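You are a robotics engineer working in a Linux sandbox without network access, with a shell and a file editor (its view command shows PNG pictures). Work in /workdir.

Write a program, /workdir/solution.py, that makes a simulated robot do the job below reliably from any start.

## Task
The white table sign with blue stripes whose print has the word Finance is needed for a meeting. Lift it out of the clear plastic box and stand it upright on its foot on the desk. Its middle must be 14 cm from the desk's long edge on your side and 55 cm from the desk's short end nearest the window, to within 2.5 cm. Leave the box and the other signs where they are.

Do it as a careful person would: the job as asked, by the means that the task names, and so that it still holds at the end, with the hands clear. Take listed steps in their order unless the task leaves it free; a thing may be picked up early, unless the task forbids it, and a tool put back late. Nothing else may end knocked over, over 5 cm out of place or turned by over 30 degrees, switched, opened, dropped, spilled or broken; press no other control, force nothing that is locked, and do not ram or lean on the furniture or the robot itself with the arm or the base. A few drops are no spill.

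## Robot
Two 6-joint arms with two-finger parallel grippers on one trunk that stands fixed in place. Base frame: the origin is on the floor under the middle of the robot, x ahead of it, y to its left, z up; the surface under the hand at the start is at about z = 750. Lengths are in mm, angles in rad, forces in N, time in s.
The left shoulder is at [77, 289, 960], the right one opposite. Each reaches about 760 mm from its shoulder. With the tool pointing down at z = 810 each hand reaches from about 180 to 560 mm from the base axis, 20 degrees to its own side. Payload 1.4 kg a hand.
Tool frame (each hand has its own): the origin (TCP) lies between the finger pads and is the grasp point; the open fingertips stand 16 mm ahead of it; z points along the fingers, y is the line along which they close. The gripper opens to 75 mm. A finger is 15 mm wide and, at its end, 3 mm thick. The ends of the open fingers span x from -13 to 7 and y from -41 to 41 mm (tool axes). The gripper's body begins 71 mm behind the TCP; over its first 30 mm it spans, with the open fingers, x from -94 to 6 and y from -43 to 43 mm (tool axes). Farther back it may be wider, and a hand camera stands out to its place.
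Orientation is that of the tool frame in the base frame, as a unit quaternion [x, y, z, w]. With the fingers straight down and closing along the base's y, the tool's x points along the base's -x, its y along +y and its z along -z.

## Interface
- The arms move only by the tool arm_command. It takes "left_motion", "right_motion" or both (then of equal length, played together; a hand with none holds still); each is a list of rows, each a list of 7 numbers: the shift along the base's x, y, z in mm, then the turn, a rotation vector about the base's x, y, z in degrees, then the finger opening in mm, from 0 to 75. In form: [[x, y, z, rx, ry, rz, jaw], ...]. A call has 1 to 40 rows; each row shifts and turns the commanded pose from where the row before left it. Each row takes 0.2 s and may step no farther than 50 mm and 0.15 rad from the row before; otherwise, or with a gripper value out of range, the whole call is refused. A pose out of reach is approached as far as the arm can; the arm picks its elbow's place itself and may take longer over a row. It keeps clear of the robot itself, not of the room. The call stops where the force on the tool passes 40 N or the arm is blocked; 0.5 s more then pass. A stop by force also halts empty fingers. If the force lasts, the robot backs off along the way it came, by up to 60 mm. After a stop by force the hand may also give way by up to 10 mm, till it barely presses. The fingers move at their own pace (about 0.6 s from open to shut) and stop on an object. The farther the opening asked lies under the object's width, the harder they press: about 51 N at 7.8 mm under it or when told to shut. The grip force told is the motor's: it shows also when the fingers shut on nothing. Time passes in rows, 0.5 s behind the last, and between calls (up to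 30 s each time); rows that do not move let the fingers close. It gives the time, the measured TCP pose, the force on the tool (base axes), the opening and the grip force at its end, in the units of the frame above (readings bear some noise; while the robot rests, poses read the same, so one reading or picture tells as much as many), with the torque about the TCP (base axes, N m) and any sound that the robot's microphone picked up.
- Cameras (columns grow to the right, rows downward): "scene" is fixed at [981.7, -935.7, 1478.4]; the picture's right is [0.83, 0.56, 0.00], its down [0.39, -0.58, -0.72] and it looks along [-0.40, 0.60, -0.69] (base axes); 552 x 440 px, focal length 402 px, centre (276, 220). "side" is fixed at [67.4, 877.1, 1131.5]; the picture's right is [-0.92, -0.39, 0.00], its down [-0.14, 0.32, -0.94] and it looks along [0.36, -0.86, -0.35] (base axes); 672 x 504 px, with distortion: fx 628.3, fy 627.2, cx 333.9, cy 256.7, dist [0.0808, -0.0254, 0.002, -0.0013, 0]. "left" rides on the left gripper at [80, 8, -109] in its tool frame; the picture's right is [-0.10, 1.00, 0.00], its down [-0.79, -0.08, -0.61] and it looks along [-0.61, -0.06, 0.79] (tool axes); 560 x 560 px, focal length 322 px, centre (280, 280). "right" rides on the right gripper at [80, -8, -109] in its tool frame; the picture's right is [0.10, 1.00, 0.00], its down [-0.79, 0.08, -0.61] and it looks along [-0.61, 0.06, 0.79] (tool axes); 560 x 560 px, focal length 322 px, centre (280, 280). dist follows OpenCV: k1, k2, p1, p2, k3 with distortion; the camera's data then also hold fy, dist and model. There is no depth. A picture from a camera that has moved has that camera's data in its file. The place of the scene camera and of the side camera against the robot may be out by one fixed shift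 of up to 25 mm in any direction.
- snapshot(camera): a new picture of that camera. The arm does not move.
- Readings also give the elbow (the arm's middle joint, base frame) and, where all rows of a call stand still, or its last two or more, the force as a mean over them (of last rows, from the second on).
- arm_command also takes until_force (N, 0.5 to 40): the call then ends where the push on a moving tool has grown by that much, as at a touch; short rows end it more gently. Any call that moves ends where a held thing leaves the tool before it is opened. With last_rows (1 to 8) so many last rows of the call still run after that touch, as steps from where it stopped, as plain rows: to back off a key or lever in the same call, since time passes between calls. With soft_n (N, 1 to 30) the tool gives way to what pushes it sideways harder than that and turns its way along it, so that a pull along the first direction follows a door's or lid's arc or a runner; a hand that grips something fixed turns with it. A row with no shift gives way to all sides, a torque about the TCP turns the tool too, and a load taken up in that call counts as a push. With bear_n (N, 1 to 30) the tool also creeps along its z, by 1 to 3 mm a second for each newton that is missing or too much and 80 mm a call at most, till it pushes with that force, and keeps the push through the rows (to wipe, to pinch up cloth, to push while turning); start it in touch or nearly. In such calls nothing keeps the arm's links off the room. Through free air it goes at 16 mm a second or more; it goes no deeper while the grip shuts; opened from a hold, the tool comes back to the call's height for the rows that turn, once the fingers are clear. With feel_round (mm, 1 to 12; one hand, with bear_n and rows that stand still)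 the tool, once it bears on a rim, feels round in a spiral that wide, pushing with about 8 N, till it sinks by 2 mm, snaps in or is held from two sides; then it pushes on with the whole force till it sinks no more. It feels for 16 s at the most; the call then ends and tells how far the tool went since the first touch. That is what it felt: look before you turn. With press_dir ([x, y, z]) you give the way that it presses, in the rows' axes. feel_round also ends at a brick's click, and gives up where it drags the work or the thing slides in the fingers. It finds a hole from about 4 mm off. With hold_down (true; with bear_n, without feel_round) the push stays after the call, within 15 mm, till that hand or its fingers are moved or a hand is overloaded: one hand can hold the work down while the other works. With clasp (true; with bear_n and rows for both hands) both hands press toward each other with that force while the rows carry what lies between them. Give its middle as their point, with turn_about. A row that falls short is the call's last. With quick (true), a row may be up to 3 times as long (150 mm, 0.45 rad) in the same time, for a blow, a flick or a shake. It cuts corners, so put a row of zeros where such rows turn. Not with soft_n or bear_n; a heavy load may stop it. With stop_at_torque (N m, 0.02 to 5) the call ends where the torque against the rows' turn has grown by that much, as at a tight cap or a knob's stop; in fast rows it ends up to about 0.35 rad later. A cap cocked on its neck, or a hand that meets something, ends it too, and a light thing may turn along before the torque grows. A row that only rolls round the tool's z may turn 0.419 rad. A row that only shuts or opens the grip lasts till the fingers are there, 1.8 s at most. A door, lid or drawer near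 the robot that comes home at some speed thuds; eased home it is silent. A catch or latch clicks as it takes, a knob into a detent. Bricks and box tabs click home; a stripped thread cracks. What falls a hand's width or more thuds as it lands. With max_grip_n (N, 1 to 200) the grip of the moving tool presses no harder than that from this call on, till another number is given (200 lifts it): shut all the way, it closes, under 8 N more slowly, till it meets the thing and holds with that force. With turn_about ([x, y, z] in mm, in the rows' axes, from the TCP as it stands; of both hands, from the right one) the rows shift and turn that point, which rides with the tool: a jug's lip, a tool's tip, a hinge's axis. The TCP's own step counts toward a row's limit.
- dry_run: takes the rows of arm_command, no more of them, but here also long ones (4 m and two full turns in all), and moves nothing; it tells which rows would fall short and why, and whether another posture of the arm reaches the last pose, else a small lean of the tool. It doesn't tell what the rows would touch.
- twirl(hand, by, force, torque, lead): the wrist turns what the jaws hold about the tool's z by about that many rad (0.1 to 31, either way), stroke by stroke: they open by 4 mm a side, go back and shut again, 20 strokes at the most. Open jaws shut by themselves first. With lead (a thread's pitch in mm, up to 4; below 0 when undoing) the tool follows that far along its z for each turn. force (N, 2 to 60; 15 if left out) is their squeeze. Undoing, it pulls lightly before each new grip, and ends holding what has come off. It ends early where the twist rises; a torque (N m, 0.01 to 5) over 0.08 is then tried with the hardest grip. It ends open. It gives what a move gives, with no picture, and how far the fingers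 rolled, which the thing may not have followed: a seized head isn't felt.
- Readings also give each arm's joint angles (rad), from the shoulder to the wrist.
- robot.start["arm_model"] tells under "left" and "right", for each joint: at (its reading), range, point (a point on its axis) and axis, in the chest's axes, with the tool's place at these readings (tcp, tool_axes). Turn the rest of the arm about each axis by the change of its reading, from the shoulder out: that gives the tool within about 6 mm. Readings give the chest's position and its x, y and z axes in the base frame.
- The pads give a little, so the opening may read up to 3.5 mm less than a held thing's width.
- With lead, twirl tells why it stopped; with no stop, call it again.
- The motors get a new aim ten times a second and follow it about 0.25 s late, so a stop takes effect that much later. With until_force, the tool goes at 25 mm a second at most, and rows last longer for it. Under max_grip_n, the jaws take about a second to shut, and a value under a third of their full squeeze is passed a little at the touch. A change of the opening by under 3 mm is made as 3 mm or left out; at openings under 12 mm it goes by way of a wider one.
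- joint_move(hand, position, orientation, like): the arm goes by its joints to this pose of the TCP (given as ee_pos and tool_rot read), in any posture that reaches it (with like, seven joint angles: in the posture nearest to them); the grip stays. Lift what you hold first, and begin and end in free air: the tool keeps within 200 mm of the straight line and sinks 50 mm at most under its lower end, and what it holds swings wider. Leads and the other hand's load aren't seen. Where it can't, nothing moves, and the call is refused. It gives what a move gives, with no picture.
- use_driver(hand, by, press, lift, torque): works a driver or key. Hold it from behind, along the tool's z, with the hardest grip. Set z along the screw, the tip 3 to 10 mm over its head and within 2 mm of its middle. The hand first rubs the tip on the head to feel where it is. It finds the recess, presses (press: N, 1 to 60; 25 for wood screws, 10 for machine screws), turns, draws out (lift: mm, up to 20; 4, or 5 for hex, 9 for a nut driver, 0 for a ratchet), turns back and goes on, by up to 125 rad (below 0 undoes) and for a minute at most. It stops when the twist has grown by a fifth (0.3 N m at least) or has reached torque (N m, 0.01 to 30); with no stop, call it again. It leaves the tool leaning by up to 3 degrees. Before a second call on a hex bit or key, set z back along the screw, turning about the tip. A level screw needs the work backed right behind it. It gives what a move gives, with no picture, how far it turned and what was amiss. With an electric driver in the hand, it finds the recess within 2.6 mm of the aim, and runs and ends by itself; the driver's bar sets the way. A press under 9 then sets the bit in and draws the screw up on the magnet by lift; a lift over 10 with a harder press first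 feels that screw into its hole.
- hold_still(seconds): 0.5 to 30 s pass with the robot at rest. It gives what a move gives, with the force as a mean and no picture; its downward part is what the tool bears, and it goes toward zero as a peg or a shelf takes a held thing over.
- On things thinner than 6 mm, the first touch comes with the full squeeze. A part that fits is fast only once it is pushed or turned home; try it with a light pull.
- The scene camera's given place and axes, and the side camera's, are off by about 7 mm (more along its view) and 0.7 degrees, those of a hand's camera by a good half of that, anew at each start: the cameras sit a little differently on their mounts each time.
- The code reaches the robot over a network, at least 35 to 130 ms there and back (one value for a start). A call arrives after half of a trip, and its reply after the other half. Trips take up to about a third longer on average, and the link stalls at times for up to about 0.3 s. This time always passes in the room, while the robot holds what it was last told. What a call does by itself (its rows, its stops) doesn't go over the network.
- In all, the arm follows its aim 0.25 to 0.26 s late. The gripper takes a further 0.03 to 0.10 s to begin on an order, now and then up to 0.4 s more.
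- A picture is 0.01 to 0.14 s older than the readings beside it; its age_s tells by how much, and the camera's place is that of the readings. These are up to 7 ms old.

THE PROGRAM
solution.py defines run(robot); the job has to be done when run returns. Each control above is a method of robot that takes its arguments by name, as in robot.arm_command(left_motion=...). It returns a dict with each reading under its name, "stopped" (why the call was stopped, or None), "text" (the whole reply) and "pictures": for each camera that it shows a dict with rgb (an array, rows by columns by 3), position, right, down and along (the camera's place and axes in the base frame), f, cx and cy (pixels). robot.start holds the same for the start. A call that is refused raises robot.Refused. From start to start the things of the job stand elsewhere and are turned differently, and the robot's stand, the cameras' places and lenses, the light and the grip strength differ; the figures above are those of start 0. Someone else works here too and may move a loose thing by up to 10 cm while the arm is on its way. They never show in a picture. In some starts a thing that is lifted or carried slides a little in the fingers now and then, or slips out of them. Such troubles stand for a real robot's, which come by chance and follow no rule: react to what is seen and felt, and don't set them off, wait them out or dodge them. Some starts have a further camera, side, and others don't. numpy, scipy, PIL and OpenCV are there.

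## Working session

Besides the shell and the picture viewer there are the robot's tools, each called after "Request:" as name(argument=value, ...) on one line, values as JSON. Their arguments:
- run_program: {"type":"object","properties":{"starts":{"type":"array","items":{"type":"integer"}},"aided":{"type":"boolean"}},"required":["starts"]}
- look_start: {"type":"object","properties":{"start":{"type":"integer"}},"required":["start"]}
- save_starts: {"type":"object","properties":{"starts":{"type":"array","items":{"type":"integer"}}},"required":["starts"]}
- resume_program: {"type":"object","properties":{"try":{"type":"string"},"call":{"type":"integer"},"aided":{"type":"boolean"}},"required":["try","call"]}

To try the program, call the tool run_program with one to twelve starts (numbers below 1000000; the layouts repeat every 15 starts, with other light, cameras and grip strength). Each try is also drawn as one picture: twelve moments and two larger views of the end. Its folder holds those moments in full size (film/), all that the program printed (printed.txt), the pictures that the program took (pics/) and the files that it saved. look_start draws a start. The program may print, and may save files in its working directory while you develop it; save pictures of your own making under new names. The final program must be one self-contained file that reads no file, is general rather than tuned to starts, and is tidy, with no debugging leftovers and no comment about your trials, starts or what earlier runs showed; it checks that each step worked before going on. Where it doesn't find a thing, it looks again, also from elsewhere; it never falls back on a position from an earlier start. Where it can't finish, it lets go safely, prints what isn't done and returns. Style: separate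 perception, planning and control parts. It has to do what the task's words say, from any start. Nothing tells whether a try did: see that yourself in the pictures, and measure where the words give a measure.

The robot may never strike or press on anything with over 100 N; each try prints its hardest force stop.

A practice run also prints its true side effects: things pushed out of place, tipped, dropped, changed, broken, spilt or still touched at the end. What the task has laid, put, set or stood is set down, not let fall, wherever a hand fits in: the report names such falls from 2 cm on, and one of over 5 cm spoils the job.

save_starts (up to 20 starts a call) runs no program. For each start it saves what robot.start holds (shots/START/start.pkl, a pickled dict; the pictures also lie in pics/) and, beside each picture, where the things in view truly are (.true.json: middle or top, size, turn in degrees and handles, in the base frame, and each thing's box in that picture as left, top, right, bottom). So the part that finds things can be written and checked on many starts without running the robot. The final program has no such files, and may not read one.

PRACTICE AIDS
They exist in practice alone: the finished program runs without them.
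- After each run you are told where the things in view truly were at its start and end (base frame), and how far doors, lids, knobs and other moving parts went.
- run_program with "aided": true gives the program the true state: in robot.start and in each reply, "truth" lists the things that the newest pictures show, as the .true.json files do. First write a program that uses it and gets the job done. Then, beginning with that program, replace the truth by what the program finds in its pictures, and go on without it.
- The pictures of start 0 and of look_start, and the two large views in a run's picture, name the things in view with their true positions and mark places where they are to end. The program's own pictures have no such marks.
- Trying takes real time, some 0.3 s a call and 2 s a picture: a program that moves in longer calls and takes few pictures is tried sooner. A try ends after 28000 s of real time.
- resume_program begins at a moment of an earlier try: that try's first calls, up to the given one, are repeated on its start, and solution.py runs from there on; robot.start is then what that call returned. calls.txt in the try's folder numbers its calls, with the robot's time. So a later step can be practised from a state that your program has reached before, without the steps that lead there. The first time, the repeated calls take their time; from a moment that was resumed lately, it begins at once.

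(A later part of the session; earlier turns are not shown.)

Request:
run_program(starts=[2010,2011,2012,2013,2014,2015,2016,2017,2018,2019,2020,2021])

```text
start 2010: the program ran to its end; ended at 102 s after 68 calls; force stops 0; side effects: none; picture: runs/028_start2010/film.png
truly, at the start (base frame, mm): table sign middle [570.0, 72.0, 808.0], turned 0.0 degrees; right desk top [540.0, -130.0, 750.0], turned -90.0 degrees; right latch of the clear box middle [571.0, -134.0, 860.0], turned to 158.0 degrees (shut 0.0, open 158.0); left latch of the clear box middle [567.0, 282.0, 860.0], turned to 158.0 degrees (shut 0.0, open 158.0); table sign middle [650.0, 650.0, 804.0], turned -76.0 degrees; clear storage box middle [569.0, 74.0, 822.0], turned -89.0 degrees; table sign middle [446.0, -569.0, 804.0], turned 174.0 degrees
truly, at the end (base frame, mm): table sign middle [393.0, -203.0, 804.0], turned -27.0 degrees; right desk top [540.0, -130.0, 750.0], turned -90.0 degrees; left latch of the clear box middle [567.0, 282.0, 860.0], turned to 158.0 degrees (shut 0.0, open 158.0); clear storage box middle [569.0, 74.0, 822.0], turned -89.0 degrees; table sign middle [446.0, -569.0, 804.0], turned 174.0 degrees
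truly, parts that move: right latch of the clear box turns from 0 (shut) to 158 (open) degrees: 158 at the start, 158 to 158 on the way, 158 at the end; left latch of the clear box turns from 0 (shut) to 158 (open) degrees: 158 at the start, 158 to 158 on the way, 158 at the end; right cable flap turns from 0 (shut) to 100 (open) degrees: -0 at the start, -0 to -0 on the way, -0 at the end
Done: the sign stands 3 mm from its place.

start 2011: the program ran to its end; ended at 98 s after 62 calls; force stops 0; side effects: none; picture: runs/028_start2011/film.png
truly, at the start (base frame, mm): table sign middle [520.0, 238.0, 808.0], turned 0.0 degrees; right desk top [490.0, -130.0, 750.0], turned -90.0 degrees; right latch of the clear box middle [521.0, 32.0, 860.0], turned to 158.0 degrees (shut 0.0, open 158.0); left latch of the clear box middle [517.0, 448.0, 860.0], turned to 158.0 degrees (shut 0.0, open 158.0); table sign middle [396.0, -403.0, 804.0], turned 174.0 degrees; clear storage box middle [519.0, 240.0, 822.0], turned -89.0 degrees; table sign middle [711.0, -211.0, 804.0], turned -67.0 degrees; table sign middle [600.0, 650.0, 804.0], turned -76.0 degrees
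truly, at the end (base frame, mm): table sign middle [340.0, -201.0, 804.0], turned -51.0 degrees; right desk top [490.0, -130.0, 750.0], turned -90.0 degrees; clear storage box middle [519.0, 240.0, 822.0], turned -89.0 degrees; left latch of the clear box middle [517.0, 448.0, 860.0], turned to 158.0 degrees (shut 0.0, open 158.0); right latch of the clear box middle [521.0, 32.0, 860.0], turned to 158.0 degrees (shut 0.0, open 158.0); table sign middle [396.0, -403.0, 804.0], turned 174.0 degrees
truly, parts that move: right latch of the clear box turns from 0 (shut) to 158 (open) degrees: 158 at the start, 158 to 158 on the way, 158 at the end; left latch of the clear box turns from 0 (shut) to 158 (open) degrees: 158 at the start, 158 to 158 on the way, 158 at the end; right cable flap turns from 0 (shut) to 100 (open) degrees: -0 at the start, -0 to -0 on the way, -0 at the end
Done: the sign stands 2 mm from its place.

start 2012: the program ran to its end; ended at 100 s after 66 calls; force stops 0; side effects: none; picture: runs/028_start2012/film.png
truly, at the start (base frame, mm): table sign middle [473.0, 219.0, 808.0], turned 0.0 degrees; right desk top [540.0, -80.0, 750.0], turned -90.0 degrees; right latch of the clear box middle [474.0, 13.0, 860.0], turned to 158.0 degrees (shut 0.0, open 158.0); left latch of the clear box middle [470.0, 429.0, 860.0], turned to 158.0 degrees (shut 0.0, open 158.0); table sign middle [349.0, -421.0, 804.0], turned 174.0 degrees; table sign middle [664.0, -230.0, 804.0], turned -67.0 degrees; clear storage box middle [472.0, 221.0, 822.0], turned -89.0 degrees
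truly, at the end (base frame, mm): table sign middle [392.0, -154.0, 804.0], turned -43.0 degrees; right desk top [540.0, -80.0, 750.0], turned -90.0 degrees; clear storage box middle [472.0, 221.0, 822.0], turned -89.0 degrees; left latch of the clear box middle [470.0, 429.0, 860.0], turned to 158.0 degrees (shut 0.0, open 158.0); table sign middle [349.0, -421.0, 804.0], turned 174.0 degrees; right latch of the clear box middle [474.0, 13.0, 860.0], turned to 158.0 degrees (shut 0.0, open 158.0)
truly, parts that move: right latch of the clear box turns from 0 (shut) to 158 (open) degrees: 158 at the start, 158 to 158 on the way, 158 at the end; left latch of the clear box turns from 0 (shut) to 158 (open) degrees: 158 at the start, 158 to 158 on the way, 158 at the end
Done: the sign stands 4 mm from its place.

start 2013: the program ran to its end; ended at 139 s after 90 calls; force stops 0; side effects: none; picture: runs/028_start2013/film.png
truly, at the start (base frame, mm): table sign middle [520.0, 326.0, 808.0], turned 0.0 degrees; right desk top [490.0, -80.0, 750.0], turned -90.0 degrees; left latch of the clear box middle [517.0, 536.0, 860.0], turned to 158.0 degrees (shut 0.0, open 158.0); table sign middle [396.0, -315.0, 804.0], turned 174.0 degrees; right latch of the clear box middle [521.0, 120.0, 860.0], turned to 158.0 degrees (shut 0.0, open 158.0); clear storage box middle [519.0, 328.0, 822.0], turned -89.0 degrees; table sign middle [600.0, 700.0, 804.0], turned -76.0 degrees; table sign middle [711.0, -123.0, 804.0], turned -67.0 degrees
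truly, at the end (base frame, mm): table sign middle [341.0, -152.0, 804.0], turned -15.0 degrees; right desk top [490.0, -80.0, 750.0], turned -90.0 degrees; right latch of the clear box middle [521.0, 120.0, 860.0], turned to 158.0 degrees (shut 0.0, open 158.0); clear storage box middle [519.0, 328.0, 822.0], turned -89.0 degrees; table sign middle [396.0, -315.0, 804.0], turned 174.0 degrees; left latch of the clear box middle [517.0, 536.0, 860.0], turned to 158.0 degrees (shut 0.0, open 158.0)
truly, parts that move: left latch of the clear box turns from 0 (shut) to 158 (open) degrees: 158 at the start, 158 to 158 on the way, 158 at the end; right latch of the clear box turns from 0 (shut) to 158 (open) degrees: 158 at the start, 158 to 158 on the way, 158 at the end
Setback: the sign slipped out of the fingers.
Done: the sign stands 2 mm from its place.

start 2014: the program ran to its end; ended at 104 s after 65 calls; force stops 0; side effects: none; picture: runs/028_start2014/film.png
truly, at the start (base frame, mm): table sign middle [620.0, 242.0, 808.0], turned 0.0 degrees; right desk top [590.0, -180.0, 750.0], turned -90.0 degrees; left latch of the clear box middle [617.0, 452.0, 860.0], turned to 158.0 degrees (shut 0.0, open 158.0); right latch of the clear box middle [621.0, 36.0, 860.0], turned to 158.0 degrees (shut 0.0, open 158.0); table sign middle [496.0, -399.0, 804.0], turned 174.0 degrees; table sign middle [700.0, 600.0, 804.0], turned -76.0 degrees; clear storage box middle [619.0, 244.0, 822.0], turned -89.0 degrees
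truly, at the end (base frame, mm): table sign middle [434.0, -247.0, 804.0], turned -32.0 degrees; right desk top [590.0, -180.0, 750.0], turned -90.0 degrees; clear storage box middle [619.0, 244.0, 822.0], turned -89.0 degrees; left latch of the clear box middle [617.0, 452.0, 860.0], turned to 158.0 degrees (shut 0.0, open 158.0); right latch of the clear box middle [621.0, 36.0, 860.0], turned to 158.0 degrees (shut 0.0, open 158.0); table sign middle [496.0, -399.0, 804.0], turned 174.0 degrees
truly, parts that move: left latch of the clear box turns from 0 (shut) to 158 (open) degrees: 158 at the start, 158 to 158 on the way, 158 at the end; right latch of the clear box turns from 0 (shut) to 158 (open) degrees: 158 at the start, 158 to 158 on the way, 158 at the end
Done: the sign stands 8 mm from its place.

start 2015: the program ran to its end; ended at 96 s after 63 calls; force stops 0; side effects: none; picture: runs/028_start2015/film.png
truly, at the start (base frame, mm): table sign middle [570.0, 130.0, 808.0], turned 0.0 degrees; right desk top [540.0, -130.0, 750.0], turned -90.0 degrees; clear storage box middle [569.0, 132.0, 822.0], turned -89.0 degrees; right latch of the clear box middle [571.0, -76.0, 860.0], turned to 158.0 degrees (shut 0.0, open 158.0); left latch of the clear box middle [567.0, 340.0, 860.0], turned to 158.0 degrees (shut 0.0, open 158.0); table sign middle [446.0, -511.0, 804.0], turned 174.0 degrees
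truly, at the end (base frame, mm): table sign middle [395.0, -213.0, 804.0], turned -36.0 degrees; right desk top [540.0, -130.0, 750.0], turned -90.0 degrees; left latch of the clear box middle [567.0, 340.0, 860.0], turned to 158.0 degrees (shut 0.0, open 158.0); clear storage box middle [569.0, 132.0, 822.0], turned -89.0 degrees; table sign middle [446.0, -511.0, 804.0], turned 174.0 degrees; right latch of the clear box middle [571.0, -76.0, 860.0], turned to 158.0 degrees (shut 0.0, open 158.0)
truly, parts that move: right latch of the clear box turns from 0 (shut) to 158 (open) degrees: 158 at the start, 158 to 158 on the way, 158 at the end; left latch of the clear box turns from 0 (shut) to 158 (open) degrees: 158 at the start, 158 to 158 on the way, 158 at the end; right cable flap turns from 0 (shut) to 100 (open) degrees: -0 at the start, -0 to -0 on the way, -0 at the end
Done: the sign stands 8 mm from its place.

start 2016: the program ran to its end; ended at 101 s after 64 calls; force stops 0; side effects: none; picture: runs/028_start2016/film.png
truly, at the start (base frame, mm): table sign middle [520.0, 212.0, 808.0], turned 0.0 degrees; right desk top [490.0, -180.0, 750.0], turned -90.0 degrees; left latch of the clear box middle [517.0, 422.0, 860.0], turned to 158.0 degrees (shut 0.0, open 158.0); right latch of the clear box middle [521.0, 6.0, 860.0], turned to 158.0 degrees (shut 0.0, open 158.0); table sign middle [396.0, -429.0, 804.0], turned 174.0 degrees; clear storage box middle [519.0, 214.0, 822.0], turned -89.0 degrees; table sign middle [600.0, 600.0, 804.0], turned -76.0 degrees
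truly, at the end (base frame, mm): table sign middle [341.0, -258.0, 804.0], turned -49.0 degrees; right desk top [490.0, -180.0, 750.0], turned -90.0 degrees; clear storage box middle [519.0, 214.0, 822.0], turned -89.0 degrees; left latch of the clear box middle [517.0, 422.0, 860.0], turned to 158.0 degrees (shut 0.0, open 158.0); table sign middle [396.0, -429.0, 804.0], turned 174.0 degrees; right latch of the clear box middle [521.0, 6.0, 860.0], turned to 158.0 degrees (shut 0.0, open 158.0)
truly, parts that move: left latch of the clear box turns from 0 (shut) to 158 (open) degrees: 158 at the start, 158 to 158 on the way, 158 at the end; right latch of the clear box turns from 0 (shut) to 158 (open) degrees: 158 at the start, 158 to 158 on the way, 158 at the end
Done: the sign stands 3 mm from its place.

start 2017: the program ran to its end; ended at 95 s after 62 calls; force stops 0; side effects: none; picture: runs/028_start2017/film.png
truly, at the start (base frame, mm): table sign middle [522.0, 219.0, 808.0], turned 0.0 degrees; right desk top [540.0, -80.0, 750.0], turned -90.0 degrees; right latch of the clear box middle [523.0, 13.0, 860.0], turned to 158.0 degrees (shut 0.0, open 158.0); left latch of the clear box middle [519.0, 429.0, 860.0], turned to 158.0 degrees (shut 0.0, open 158.0); table sign middle [398.0, -421.0, 804.0], turned 174.0 degrees; clear storage box middle [521.0, 221.0, 822.0], turned -89.0 degrees
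truly, at the end (base frame, mm): table sign middle [392.0, -151.0, 804.0], turned -46.0 degrees; right desk top [540.0, -80.0, 750.0], turned -90.0 degrees; clear storage box middle [521.0, 221.0, 822.0], turned -89.0 degrees; left latch of the clear box middle [519.0, 429.0, 860.0], turned to 158.0 degrees (shut 0.0, open 158.0); table sign middle [398.0, -421.0, 804.0], turned 174.0 degrees; right latch of the clear box middle [523.0, 13.0, 860.0], turned to 158.0 degrees (shut 0.0, open 158.0)
truly, parts that move: right latch of the clear box turns from 0 (shut) to 158 (open) degrees: 158 at the start, 158 to 158 on the way, 158 at the end; left latch of the clear box turns from 0 (shut) to 158 (open) degrees: 158 at the start, 158 to 158 on the way, 158 at the end
Done: the sign stands 2 mm from its place.

start 2018: the program ran to its end; ended at 100 s after 63 calls; force stops 0; side effects: none; picture: runs/028_start2018/film.png
truly, at the start (base frame, mm): table sign middle [570.0, 236.0, 808.0], turned 0.0 degrees; right desk top [540.0, -130.0, 750.0], turned -90.0 degrees; right latch of the clear box middle [571.0, 30.0, 860.0], turned to 158.0 degrees (shut 0.0, open 158.0); left latch of the clear box middle [567.0, 446.0, 860.0], turned to 158.0 degrees (shut 0.0, open 158.0); table sign middle [446.0, -405.0, 804.0], turned 174.0 degrees; clear storage box middle [569.0, 238.0, 822.0], turned -89.0 degrees
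truly, at the end (base frame, mm): table sign middle [392.0, -208.0, 804.0], turned -51.0 degrees; right desk top [540.0, -130.0, 750.0], turned -90.0 degrees; clear storage box middle [569.0, 238.0, 822.0], turned -89.0 degrees; left latch of the clear box middle [567.0, 446.0, 860.0], turned to 158.0 degrees (shut 0.0, open 158.0); right latch of the clear box middle [571.0, 30.0, 860.0], turned to 158.0 degrees (shut 0.0, open 158.0); table sign middle [446.0, -405.0, 804.0], turned 174.0 degrees
truly, parts that move: right latch of the clear box turns from 0 (shut) to 158 (open) degrees: 158 at the start, 158 to 158 on the way, 158 at the end; left latch of the clear box turns from 0 (shut) to 158 (open) degrees: 158 at the start, 158 to 158 on the way, 158 at the end
Done: the sign stands 2 mm from its place.

start 2019: the program ran to its end; ended at 103 s after 63 calls; force stops 0; side effects: none; picture: runs/028_start2019/film.png
truly, at the start (base frame, mm): table sign middle [520.0, 338.0, 808.0], turned 0.0 degrees; right desk top [490.0, -80.0, 750.0], turned -90.0 degrees; right latch of the clear box middle [521.0, 132.0, 860.0], turned to 158.0 degrees (shut 0.0, open 158.0); left latch of the clear box middle [517.0, 548.0, 860.0], turned to 158.0 degrees (shut 0.0, open 158.0); table sign middle [396.0, -303.0, 804.0], turned 174.0 degrees; clear storage box middle [519.0, 340.0, 822.0], turned -89.0 degrees
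truly, at the end (base frame, mm): table sign middle [339.0, -152.0, 804.0], turned -31.0 degrees; right desk top [490.0, -80.0, 750.0], turned -90.0 degrees; right latch of the clear box middle [521.0, 132.0, 860.0], turned to 158.0 degrees (shut 0.0, open 158.0); clear storage box middle [519.0, 340.0, 822.0], turned -89.0 degrees; table sign middle [396.0, -303.0, 804.0], turned 174.0 degrees; left latch of the clear box middle [517.0, 548.0, 860.0], turned to 158.0 degrees (shut 0.0, open 158.0)
truly, parts that move: right latch of the clear box turns from 0 (shut) to 158 (open) degrees: 158 at the start, 158 to 158 on the way, 158 at the end; left latch of the clear box turns from 0 (shut) to 158 (open) degrees: 158 at the start, 158 to 158 on the way, 158 at the end
Done: the sign stands 1 mm from its place.

start 2020: the program ran to its end; ended at 102 s after 64 calls; force stops 0; side effects: none; picture: runs/028_start2020/film.png
truly, at the start (base frame, mm): table sign middle [520.0, 71.0, 808.0], turned 0.0 degrees; right desk top [490.0, -180.0, 750.0], turned -90.0 degrees; right latch of the clear box middle [521.0, -135.0, 860.0], turned to 158.0 degrees (shut 0.0, open 158.0); left latch of the clear box middle [517.0, 281.0, 860.0], turned to 158.0 degrees (shut 0.0, open 158.0); table sign middle [600.0, 600.0, 804.0], turned -76.0 degrees; table sign middle [396.0, -570.0, 804.0], turned 174.0 degrees; table sign middle [711.0, -379.0, 804.0], turned -67.0 degrees; clear storage box middle [519.0, 73.0, 822.0], turned -89.0 degrees
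truly, at the end (base frame, mm): table sign middle [343.0, -256.0, 804.0], turned -49.0 degrees; right desk top [490.0, -180.0, 750.0], turned -90.0 degrees; left latch of the clear box middle [517.0, 281.0, 860.0], turned to 158.0 degrees (shut 0.0, open 158.0); clear storage box middle [519.0, 73.0, 822.0], turned -89.0 degrees; table sign middle [396.0, -570.0, 804.0], turned 174.0 degrees
truly, parts that move: right latch of the clear box turns from 0 (shut) to 158 (open) degrees: 158 at the start, 158 to 158 on the way, 158 at the end; left latch of the clear box turns from 0 (shut) to 158 (open) degrees: 158 at the start, 158 to 158 on the way, 158 at the end; right cable flap turns from 0 (shut) to 100 (open) degrees: -0 at the start, -0 to -0 on the way, -0 at the end
Done: the sign stands 4 mm from its place.

start 2021: the program ran to its end; ended at 97 s after 64 calls; force stops 0; side effects: none; picture: runs/028_start2021/film.png
truly, at the start (base frame, mm): table sign middle [520.0, 93.0, 808.0], turned 0.0 degrees; right desk top [490.0, -130.0, 750.0], turned -90.0 degrees; right latch of the clear box middle [521.0, -113.0, 860.0], turned to 158.0 degrees (shut 0.0, open 158.0); left latch of the clear box middle [517.0, 303.0, 860.0], turned to 158.0 degrees (shut 0.0, open 158.0); clear storage box middle [519.0, 95.0, 822.0], turned -89.0 degrees; table sign middle [396.0, -548.0, 804.0], turned 174.0 degrees; table sign middle [711.0, -357.0, 804.0], turned -67.0 degrees; table sign middle [600.0, 650.0, 804.0], turned -76.0 degrees
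truly, at the end (base frame, mm): table sign middle [338.0, -201.0, 804.0], turned -47.0 degrees; right desk top [490.0, -130.0, 750.0], turned -90.0 degrees; left latch of the clear box middle [517.0, 303.0, 860.0], turned to 158.0 degrees (shut 0.0, open 158.0); clear storage box middle [519.0, 95.0, 822.0], turned -89.0 degrees; table sign middle [396.0, -548.0, 804.0], turned 174.0 degrees; right latch of the clear box middle [521.0, -113.0, 860.0], turned to 158.0 degrees (shut 0.0, open 158.0)
truly, parts that move: right latch of the clear box turns from 0 (shut) to 158 (open) degrees: 158 at the start, 158 to 158 on the way, 158 at the end; left latch of the clear box turns from 0 (shut) to 158 (open) degrees: 158 at the start, 158 to 158 on the way, 158 at the end; right cable flap turns from 0 (shut) to 100 (open) degrees: -0 at the start, -0 to -0 on the way, -0 at the end
Done: the sign stands 0 mm from its place.
```

View /workdir/runs/028_start2013/film.png

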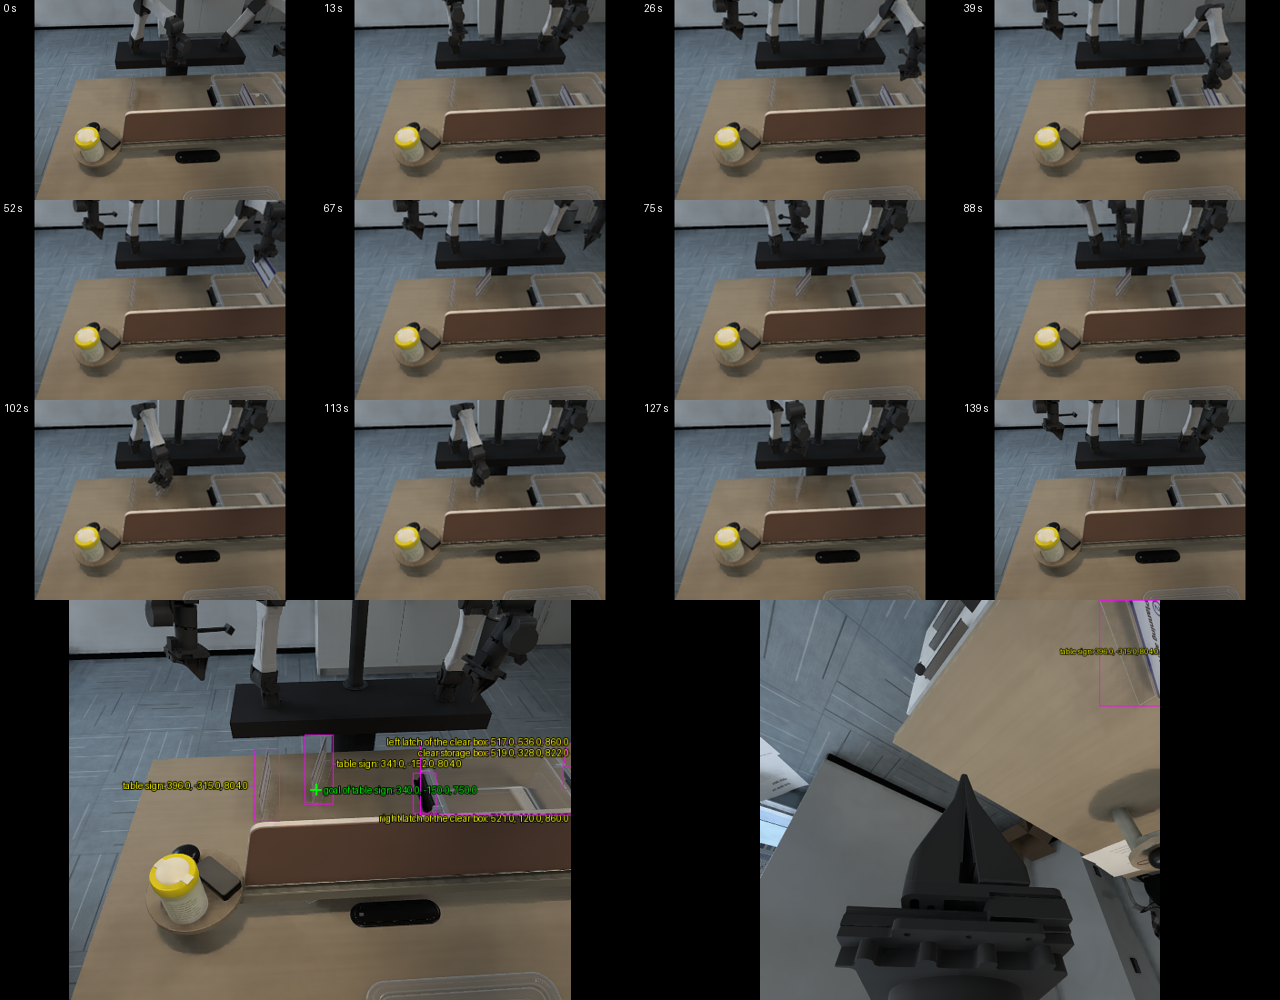

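```bash
cd /workdir && cat runs/028_start2013/printed.txt; ls runs/028_start2013 runs/028_start2013/film; sed -n 20,50p runs/028_start2013/calls.txt | tr '\n' ';'
```

```text
Setback: the sign slipped out of the fingers.
Done: the sign stands 2 mm from its place.
runs/028_start2013:
calls.txt
film
film.png
pics
printed.txt
solution.py

runs/028_start2013/film:
00_0s.png
01_13s.png
02_26s.png
03_39s.png
04_52s.png
05_67s.png
06_75s.png
07_88s.png
08_102s.png
09_113s.png
10_127s.png
11_139s.png
20 26.4 s snapshot;21 28.2 s arm_command;22 30.2 s arm_command;23 32.6 s arm_command;24 34.6 s arm_command;25 35.9 s arm_command;26 37.5 s arm_command;27 39.1 s arm_command;28 41.8 s arm_command;29 46.1 s arm_command;30 46.2 s snapshot;31 50.6 s arm_command;32 51.8 s arm_command;33 56.7 s arm_command;34 59.3 s arm_command;35 60.9 s arm_command;36 62.8 s arm_command;37 67.4 s arm_command;38 67.5 s snapshot;39 69.5 s arm_command;40 69.5 s snapshot;41 75.1 s arm_command;42 75.2 s snapshot;43 77.0 s arm_command;44 77.0 s snapshot;45 79.0 s arm_command;46 79.1 s snapshot;47 80.7 s arm_command;48 80.8 s snapshot;49 82.4 s arm_command;50 82.5 s snapshot;
```

Request:
run_program(starts=[2022,2023,2024,31415,27182,16180,141421,173205,577215,662607,299792,602214])

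```text
start 2022: the program ran to its end; ended at 98 s after 64 calls; force stops 0; side effects: none; picture: runs/029_start2022/film.png
truly, at the start (base frame, mm): table sign middle [570.0, 183.0, 808.0], turned 0.0 degrees; right desk top [540.0, -80.0, 750.0], turned -90.0 degrees; right latch of the clear box middle [571.0, -23.0, 860.0], turned to 158.0 degrees (shut 0.0, open 158.0); left latch of the clear box middle [567.0, 393.0, 860.0], turned to 158.0 degrees (shut 0.0, open 158.0); table sign middle [446.0, -458.0, 804.0], turned 174.0 degrees; clear storage box middle [569.0, 185.0, 822.0], turned -89.0 degrees
truly, at the end (base frame, mm): table sign middle [388.0, -153.0, 804.0], turned -45.0 degrees; right desk top [540.0, -80.0, 750.0], turned -90.0 degrees; left latch of the clear box middle [567.0, 393.0, 860.0], turned to 158.0 degrees (shut 0.0, open 158.0); clear storage box middle [569.0, 185.0, 822.0], turned -89.0 degrees; table sign middle [446.0, -458.0, 804.0], turned 174.0 degrees; right latch of the clear box middle [571.0, -23.0, 860.0], turned to 158.0 degrees (shut 0.0, open 158.0)
truly, parts that move: right latch of the clear box turns from 0 (shut) to 158 (open) degrees: 158 at the start, 158 to 158 on the way, 158 at the end; left latch of the clear box turns from 0 (shut) to 158 (open) degrees: 158 at the start, 158 to 158 on the way, 158 at the end; right cable flap turns from 0 (shut) to 100 (open) degrees: -0 at the start, -0 to -0 on the way, -0 at the end
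Done: the sign stands 2 mm from its place.

start 2023: the program ran to its end; ended at 99 s after 63 calls; force stops 0; side effects: none; picture: runs/029_start2023/film.png
truly, at the start (base frame, mm): table sign middle [570.0, 195.0, 808.0], turned 0.0 degrees; right desk top [540.0, -180.0, 750.0], turned -90.0 degrees; left latch of the clear box middle [567.0, 405.0, 860.0], turned to 158.0 degrees (shut 0.0, open 158.0); right latch of the clear box middle [571.0, -11.0, 860.0], turned to 158.0 degrees (shut 0.0, open 158.0); table sign middle [446.0, -446.0, 804.0], turned 174.0 degrees; table sign middle [650.0, 600.0, 804.0], turned -76.0 degrees; clear storage box middle [569.0, 197.0, 822.0], turned -89.0 degrees
truly, at the end (base frame, mm): table sign middle [392.0, -260.0, 804.0], turned -49.0 degrees; right desk top [540.0, -180.0, 750.0], turned -90.0 degrees; clear storage box middle [569.0, 197.0, 822.0], turned -89.0 degrees; left latch of the clear box middle [567.0, 405.0, 860.0], turned to 158.0 degrees (shut 0.0, open 158.0); table sign middle [446.0, -446.0, 804.0], turned 174.0 degrees; right latch of the clear box middle [571.0, -11.0, 860.0], turned to 158.0 degrees (shut 0.0, open 158.0)
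truly, parts that move: left latch of the clear box turns from 0 (shut) to 158 (open) degrees: 158 at the start, 158 to 158 on the way, 158 at the end; right latch of the clear box turns from 0 (shut) to 158 (open) degrees: 158 at the start, 158 to 158 on the way, 158 at the end
Done: the sign stands 5 mm from its place.

start 2024: the program ran to its end; ended at 101 s after 64 calls; force stops 0; side effects: none; picture: runs/029_start2024/film.png
truly, at the start (base frame, mm): table sign middle [620.0, 215.0, 808.0], turned 0.0 degrees; right desk top [590.0, -180.0, 750.0], turned -90.0 degrees; left latch of the clear box middle [617.0, 425.0, 860.0], turned to 158.0 degrees (shut 0.0, open 158.0); right latch of the clear box middle [621.0, 9.0, 860.0], turned to 158.0 degrees (shut 0.0, open 158.0); table sign middle [496.0, -426.0, 804.0], turned 174.0 degrees; table sign middle [700.0, 600.0, 804.0], turned -76.0 degrees; clear storage box middle [619.0, 217.0, 822.0], turned -89.0 degrees
truly, at the end (base frame, mm): table sign middle [435.0, -241.0, 804.0], turned -42.0 degrees; right desk top [590.0, -180.0, 750.0], turned -90.0 degrees; clear storage box middle [619.0, 217.0, 822.0], turned -89.0 degrees; left latch of the clear box middle [617.0, 425.0, 860.0], turned to 158.0 degrees (shut 0.0, open 158.0); right latch of the clear box middle [621.0, 9.0, 860.0], turned to 158.0 degrees (shut 0.0, open 158.0); table sign middle [496.0, -426.0, 804.0], turned 174.0 degrees
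truly, parts that move: left latch of the clear box turns from 0 (shut) to 158 (open) degrees: 158 at the start, 158 to 158 on the way, 158 at the end; right latch of the clear box turns from 0 (shut) to 158 (open) degrees: 158 at the start, 158 to 158 on the way, 158 at the end
Done: the sign stands 11 mm from its place.

start 31415: the program ran to its end; ended at 96 s after 61 calls; force stops 0; side effects: none; picture: runs/029_start31415/film.png
truly, at the start (base frame, mm): table sign middle [570.0, 130.0, 808.0], turned 0.0 degrees; right desk top [540.0, -130.0, 750.0], turned -90.0 degrees; left latch of the clear box middle [567.0, 340.0, 860.0], turned to 158.0 degrees (shut 0.0, open 158.0); right latch of the clear box middle [571.0, -76.0, 860.0], turned to 158.0 degrees (shut 0.0, open 158.0); clear storage box middle [569.0, 132.0, 822.0], turned -89.0 degrees
truly, at the end (base frame, mm): table sign middle [387.0, -203.0, 804.0], turned -36.0 degrees; right desk top [540.0, -130.0, 750.0], turned -90.0 degrees; left latch of the clear box middle [567.0, 340.0, 860.0], turned to 158.0 degrees (shut 0.0, open 158.0); clear storage box middle [569.0, 132.0, 822.0], turned -89.0 degrees; table sign middle [446.0, -511.0, 804.0], turned 174.0 degrees; right latch of the clear box middle [571.0, -76.0, 860.0], turned to 158.0 degrees (shut 0.0, open 158.0)
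truly, parts that move: left latch of the clear box turns from 0 (shut) to 158 (open) degrees: 158 at the start, 158 to 158 on the way, 158 at the end; right latch of the clear box turns from 0 (shut) to 158 (open) degrees: 158 at the start, 158 to 158 on the way, 158 at the end; right cable flap turns from 0 (shut) to 100 (open) degrees: -0 at the start, -0 to -0 on the way, -0 at the end
Done: the sign stands 1 mm from its place.

start 27182: the program ran to its end; ended at 98 s after 64 calls; force stops 0; side effects: none; picture: runs/029_start27182/film.png
truly, at the start (base frame, mm): table sign middle [473.0, 219.0, 808.0], turned 0.0 degrees; right desk top [540.0, -80.0, 750.0], turned -90.0 degrees; right latch of the clear box middle [474.0, 13.0, 860.0], turned to 158.0 degrees (shut 0.0, open 158.0); left latch of the clear box middle [470.0, 429.0, 860.0], turned to 158.0 degrees (shut 0.0, open 158.0); table sign middle [349.0, -421.0, 804.0], turned 174.0 degrees; clear storage box middle [472.0, 221.0, 822.0], turned -89.0 degrees; table sign middle [664.0, -230.0, 804.0], turned -67.0 degrees
truly, at the end (base frame, mm): table sign middle [388.0, -152.0, 804.0], turned -42.0 degrees; right desk top [540.0, -80.0, 750.0], turned -90.0 degrees; clear storage box middle [472.0, 221.0, 822.0], turned -89.0 degrees; left latch of the clear box middle [470.0, 429.0, 860.0], turned to 158.0 degrees (shut 0.0, open 158.0); table sign middle [349.0, -421.0, 804.0], turned 174.0 degrees; right latch of the clear box middle [474.0, 13.0, 860.0], turned to 158.0 degrees (shut 0.0, open 158.0)
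truly, parts that move: right latch of the clear box turns from 0 (shut) to 158 (open) degrees: 158 at the start, 158 to 158 on the way, 158 at the end; left latch of the clear box turns from 0 (shut) to 158 (open) degrees: 158 at the start, 158 to 158 on the way, 158 at the end
Done: the sign stands 4 mm from its place.

start 16180: the program ran to its end; ended at 99 s after 64 calls; force stops 0; side effects: none; picture: runs/029_start16180/film.png
truly, at the start (base frame, mm): table sign middle [520.0, 71.0, 808.0], turned 0.0 degrees; right desk top [490.0, -180.0, 750.0], turned -90.0 degrees; right latch of the clear box middle [521.0, -135.0, 860.0], turned to 158.0 degrees (shut 0.0, open 158.0); left latch of the clear box middle [517.0, 281.0, 860.0], turned to 158.0 degrees (shut 0.0, open 158.0); table sign middle [600.0, 600.0, 804.0], turned -76.0 degrees; clear storage box middle [519.0, 73.0, 822.0], turned -89.0 degrees; table sign middle [396.0, -570.0, 804.0], turned 174.0 degrees; table sign middle [711.0, -379.0, 804.0], turned -67.0 degrees
truly, at the end (base frame, mm): table sign middle [340.0, -251.0, 804.0], turned -42.0 degrees; right desk top [490.0, -180.0, 750.0], turned -90.0 degrees; left latch of the clear box middle [517.0, 281.0, 860.0], turned to 158.0 degrees (shut 0.0, open 158.0); clear storage box middle [519.0, 73.0, 822.0], turned -89.0 degrees; table sign middle [396.0, -570.0, 804.0], turned 174.0 degrees
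truly, parts that move: right latch of the clear box turns from 0 (shut) to 158 (open) degrees: 158 at the start, 158 to 158 on the way, 158 at the end; left latch of the clear box turns from 0 (shut) to 158 (open) degrees: 158 at the start, 158 to 158 on the way, 158 at the end; right cable flap turns from 0 (shut) to 100 (open) degrees: -0 at the start, -0 to -0 on the way, -0 at the end
Done: the sign stands 2 mm from its place.

start 141421: the program ran to its end; ended at 103 s after 65 calls; force stops 0; side effects: none; picture: runs/029_start141421/film.png
truly, at the start (base frame, mm): table sign middle [520.0, 238.0, 808.0], turned 0.0 degrees; right desk top [490.0, -130.0, 750.0], turned -90.0 degrees; left latch of the clear box middle [517.0, 448.0, 860.0], turned to 158.0 degrees (shut 0.0, open 158.0); right latch of the clear box middle [521.0, 32.0, 860.0], turned to 158.0 degrees (shut 0.0, open 158.0); table sign middle [396.0, -403.0, 804.0], turned 174.0 degrees; table sign middle [600.0, 650.0, 804.0], turned -76.0 degrees; clear storage box middle [519.0, 240.0, 822.0], turned -89.0 degrees; table sign middle [711.0, -211.0, 804.0], turned -67.0 degrees
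truly, at the end (base frame, mm): table sign middle [344.0, -201.0, 804.0], turned -53.0 degrees; right desk top [490.0, -130.0, 750.0], turned -90.0 degrees; clear storage box middle [519.0, 240.0, 822.0], turned -89.0 degrees; left latch of the clear box middle [517.0, 448.0, 860.0], turned to 158.0 degrees (shut 0.0, open 158.0); right latch of the clear box middle [521.0, 32.0, 860.0], turned to 158.0 degrees (shut 0.0, open 158.0); table sign middle [396.0, -403.0, 804.0], turned 174.0 degrees
truly, parts that move: left latch of the clear box turns from 0 (shut) to 158 (open) degrees: 158 at the start, 158 to 158 on the way, 158 at the end; right latch of the clear box turns from 0 (shut) to 158 (open) degrees: 158 at the start, 158 to 158 on the way, 158 at the end; right cable flap turns from 0 (shut) to 100 (open) degrees: -0 at the start, -0 to -0 on the way, -0 at the end
Done: the sign stands 6 mm from its place.

start 173205: the program ran to its end; ended at 105 s after 63 calls; force stops 0; side effects: none; picture: runs/029_start173205/film.png
truly, at the start (base frame, mm): table sign middle [570.0, 72.0, 808.0], turned 0.0 degrees; right desk top [540.0, -130.0, 750.0], turned -90.0 degrees; right latch of the clear box middle [571.0, -134.0, 860.0], turned to 158.0 degrees (shut 0.0, open 158.0); left latch of the clear box middle [567.0, 282.0, 860.0], turned to 158.0 degrees (shut 0.0, open 158.0); clear storage box middle [569.0, 74.0, 822.0], turned -89.0 degrees; table sign middle [650.0, 650.0, 804.0], turned -76.0 degrees; table sign middle [446.0, -569.0, 804.0], turned 174.0 degrees
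truly, at the end (base frame, mm): table sign middle [393.0, -201.0, 804.0], turned -22.0 degrees; right desk top [540.0, -130.0, 750.0], turned -90.0 degrees; left latch of the clear box middle [567.0, 282.0, 860.0], turned to 158.0 degrees (shut 0.0, open 158.0); clear storage box middle [569.0, 74.0, 822.0], turned -89.0 degrees; table sign middle [446.0, -569.0, 804.0], turned 174.0 degrees
truly, parts that move: right latch of the clear box turns from 0 (shut) to 158 (open) degrees: 158 at the start, 158 to 158 on the way, 158 at the end; left latch of the clear box turns from 0 (shut) to 158 (open) degrees: 158 at the start, 158 to 158 on the way, 158 at the end; right cable flap turns from 0 (shut) to 100 (open) degrees: -0 at the start, -0 to -0 on the way, -0 at the end
Done: the sign stands 3 mm from its place.

start 577215: the program ran to its end; ended at 100 s after 63 calls; force stops 0; side effects: none; picture: runs/029_start577215/film.png
truly, at the start (base frame, mm): table sign middle [570.0, 72.0, 808.0], turned 0.0 degrees; right desk top [540.0, -130.0, 750.0], turned -90.0 degrees; right latch of the clear box middle [571.0, -134.0, 860.0], turned to 158.0 degrees (shut 0.0, open 158.0); left latch of the clear box middle [567.0, 282.0, 860.0], turned to 158.0 degrees (shut 0.0, open 158.0); table sign middle [650.0, 650.0, 804.0], turned -76.0 degrees; clear storage box middle [569.0, 74.0, 822.0], turned -89.0 degrees; table sign middle [446.0, -569.0, 804.0], turned 174.0 degrees
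truly, at the end (base frame, mm): table sign middle [391.0, -200.0, 804.0], turned -32.0 degrees; right desk top [540.0, -130.0, 750.0], turned -90.0 degrees; left latch of the clear box middle [567.0, 282.0, 860.0], turned to 158.0 degrees (shut 0.0, open 158.0); clear storage box middle [569.0, 74.0, 822.0], turned -89.0 degrees; table sign middle [446.0, -569.0, 804.0], turned 174.0 degrees
truly, parts that move: right latch of the clear box turns from 0 (shut) to 158 (open) degrees: 158 at the start, 158 to 158 on the way, 158 at the end; left latch of the clear box turns from 0 (shut) to 158 (open) degrees: 158 at the start, 158 to 158 on the way, 158 at the end; right cable flap turns from 0 (shut) to 100 (open) degrees: -0 at the start, -0 to -0 on the way, -0 at the end
Done: the sign stands 6 mm from its place.

start 662607: the program ran to its end; ended at 100 s after 64 calls; force stops 0; side effects: none; picture: runs/029_start662607/film.png
truly, at the start (base frame, mm): table sign middle [570.0, 183.0, 808.0], turned 0.0 degrees; right desk top [540.0, -80.0, 750.0], turned -90.0 degrees; clear storage box middle [569.0, 185.0, 822.0], turned -89.0 degrees; left latch of the clear box middle [567.0, 393.0, 860.0], turned to 158.0 degrees (shut 0.0, open 158.0); right latch of the clear box middle [571.0, -23.0, 860.0], turned to 158.0 degrees (shut 0.0, open 158.0)
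truly, at the end (base frame, mm): table sign middle [393.0, -150.0, 804.0], turned -45.0 degrees; right desk top [540.0, -80.0, 750.0], turned -90.0 degrees; left latch of the clear box middle [567.0, 393.0, 860.0], turned to 158.0 degrees (shut 0.0, open 158.0); clear storage box middle [569.0, 185.0, 822.0], turned -89.0 degrees; table sign middle [446.0, -458.0, 804.0], turned 174.0 degrees; right latch of the clear box middle [571.0, -23.0, 860.0], turned to 158.0 degrees (shut 0.0, open 158.0)
truly, parts that move: left latch of the clear box turns from 0 (shut) to 158 (open) degrees: 158 at the start, 158 to 158 on the way, 158 at the end; right latch of the clear box turns from 0 (shut) to 158 (open) degrees: 158 at the start, 158 to 158 on the way, 158 at the end; right cable flap turns from 0 (shut) to 100 (open) degrees: -0 at the start, -0 to -0 on the way, -0 at the end
Done: the sign stands 3 mm from its place.

start 299792: the program ran to its end; ended at 101 s after 62 calls; force stops 0; side effects: none; picture: runs/029_start299792/film.png
truly, at the start (base frame, mm): table sign middle [473.0, 219.0, 808.0], turned 0.0 degrees; right desk top [540.0, -80.0, 750.0], turned -90.0 degrees; right latch of the clear box middle [474.0, 13.0, 860.0], turned to 158.0 degrees (shut 0.0, open 158.0); left latch of the clear box middle [470.0, 429.0, 860.0], turned to 158.0 degrees (shut 0.0, open 158.0); table sign middle [349.0, -421.0, 804.0], turned 174.0 degrees; clear storage box middle [472.0, 221.0, 822.0], turned -89.0 degrees; table sign middle [664.0, -230.0, 804.0], turned -67.0 degrees; table sign middle [650.0, 700.0, 804.0], turned -76.0 degrees
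truly, at the end (base frame, mm): table sign middle [387.0, -149.0, 804.0], turned -43.0 degrees; right desk top [540.0, -80.0, 750.0], turned -90.0 degrees; clear storage box middle [472.0, 221.0, 822.0], turned -89.0 degrees; left latch of the clear box middle [470.0, 429.0, 860.0], turned to 158.0 degrees (shut 0.0, open 158.0); table sign middle [349.0, -421.0, 804.0], turned 174.0 degrees; right latch of the clear box middle [474.0, 13.0, 860.0], turned to 158.0 degrees (shut 0.0, open 158.0)
truly, parts that move: right latch of the clear box turns from 0 (shut) to 158 (open) degrees: 158 at the start, 158 to 158 on the way, 158 at the end; left latch of the clear box turns from 0 (shut) to 158 (open) degrees: 158 at the start, 158 to 158 on the way, 158 at the end
Done: the sign stands 2 mm from its place.

start 602214: the program ran to its end; ended at 157 s after 100 calls; force stops 0; side effects: none; picture: runs/029_start602214/film.png
truly, at the start (base frame, mm): table sign middle [520.0, 338.0, 808.0], turned 0.0 degrees; right desk top [490.0, -80.0, 750.0], turned -90.0 degrees; left latch of the clear box middle [517.0, 548.0, 860.0], turned to 158.0 degrees (shut 0.0, open 158.0); right latch of the clear box middle [521.0, 132.0, 860.0], turned to 158.0 degrees (shut 0.0, open 158.0); table sign middle [396.0, -303.0, 804.0], turned 174.0 degrees; clear storage box middle [519.0, 340.0, 822.0], turned -89.0 degrees
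truly, at the end (base frame, mm): table sign middle [342.0, -155.0, 804.0], turned -9.0 degrees; right desk top [490.0, -80.0, 750.0], turned -90.0 degrees; right latch of the clear box middle [521.0, 132.0, 860.0], turned to 158.0 degrees (shut 0.0, open 158.0); clear storage box middle [519.0, 340.0, 822.0], turned -89.0 degrees; table sign middle [396.0, -303.0, 804.0], turned 174.0 degrees; left latch of the clear box middle [517.0, 548.0, 860.0], turned to 158.0 degrees (shut 0.0, open 158.0)
truly, parts that move: left latch of the clear box turns from 0 (shut) to 158 (open) degrees: 158 at the start, 158 to 158 on the way, 158 at the end; right latch of the clear box turns from 0 (shut) to 158 (open) degrees: 158 at the start, 158 to 158 on the way, 158 at the end
Done: the sign stands 3 mm from its place.
```

View /workdir/runs/029_start602214/film.png

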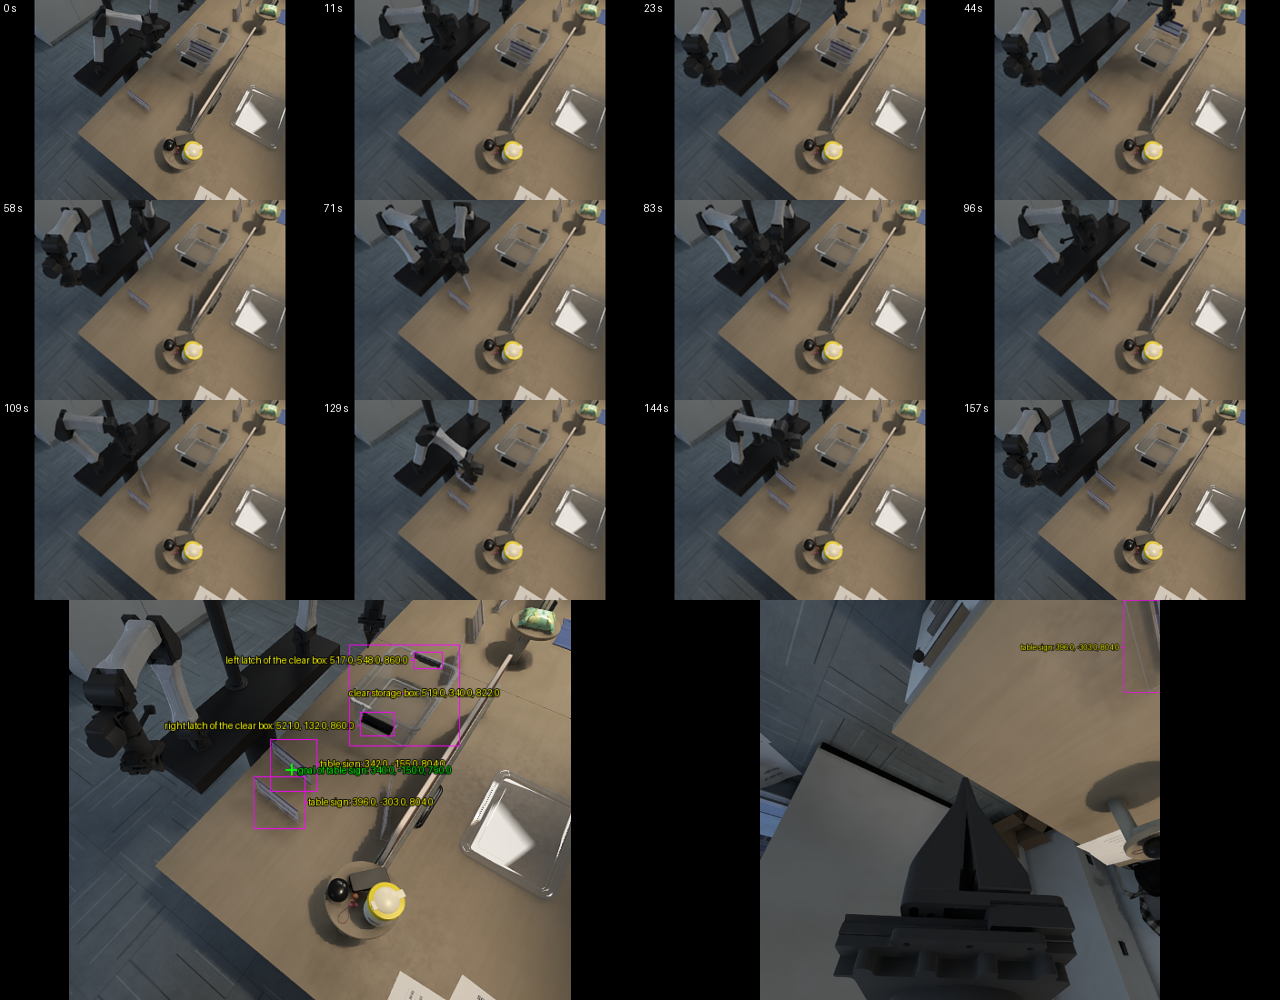

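```bash
cd /workdir && cat runs/029_start602214/printed.txt; sed -n 26,100p runs/029_start602214/calls.txt | awk '{printf "%s:%s:%s ", $1,$2,substr($4,1,1)}'; echo; ls runs/029_start602214/pics | grep png | tr '\n' ' '
```

```text
Done: the sign stands 3 mm from its place.
26:39.4:a 27:41.0:a 28:43.8:a 29:47.8:a 30:47.8:s 31:52.3:a 32:53.5:a 33:58.4:a 34:61.2:a 35:64.6:a 36:64.7:s 37:68.0:a 38:69.2:a 39:69.3:s 40:71.2:a 41:72.2:a 42:73.2:a 43:74.2:a 44:75.1:a 45:76.1:a 46:77.1:a 47:78.1:a 48:79.1:a 49:80.7:a 50:82.7:a 51:84.7:a 52:89.5:a 53:89.6:s 54:91.7:a 55:91.8:s 56:95.5:a 57:95.6:s 58:97.4:a 59:97.5:s 60:99.5:a 61:99.6:s 62:101.3:a 63:101.4:s 64:103.0:a 65:103.1:s 66:109.4:a 67:109.5:s 68:113.5:a 69:113.5:s 70:115.9:a 71:118.3:a 72:120.6:a 73:122.4:a 74:123.7:a 75:125.3:a 76:126.5:a 77:128.2:a 78:129.4:a 79:130.4:a 80:131.4:a 81:132.4:a 82:133.4:a 83:134.4:a 84:136.4:a 85:138.4:a 86:140.0:a 87:142.1:a 88:142.1:s 89:144.2:a 90:144.3:s 91:149.0:a 92:149.1:s 93:151.1:a 94:151.2:s 95:153.0:a 96:153.1:s 97:154.7:a 98:154.8:s 99:156.4:a 100:156.5:s 
000_left.png 000_right.png 000_scene.png 000_side.png 005_left.png 007_left.png 010_right.png 012_right.png 014_right.png 017_right.png 019_right.png 022_left.png 024_left.png 037_right.png 046_right.png 049_right.png 067_left.png 069_left.png 072_right.png 074_right.png 076_right.png 079_right.png 081_right.png 084_right.png 086_right.png 109_left.png 112_left.png 114_right.png 116_right.png 119_right.png 121_right.png 123_right.png 
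```

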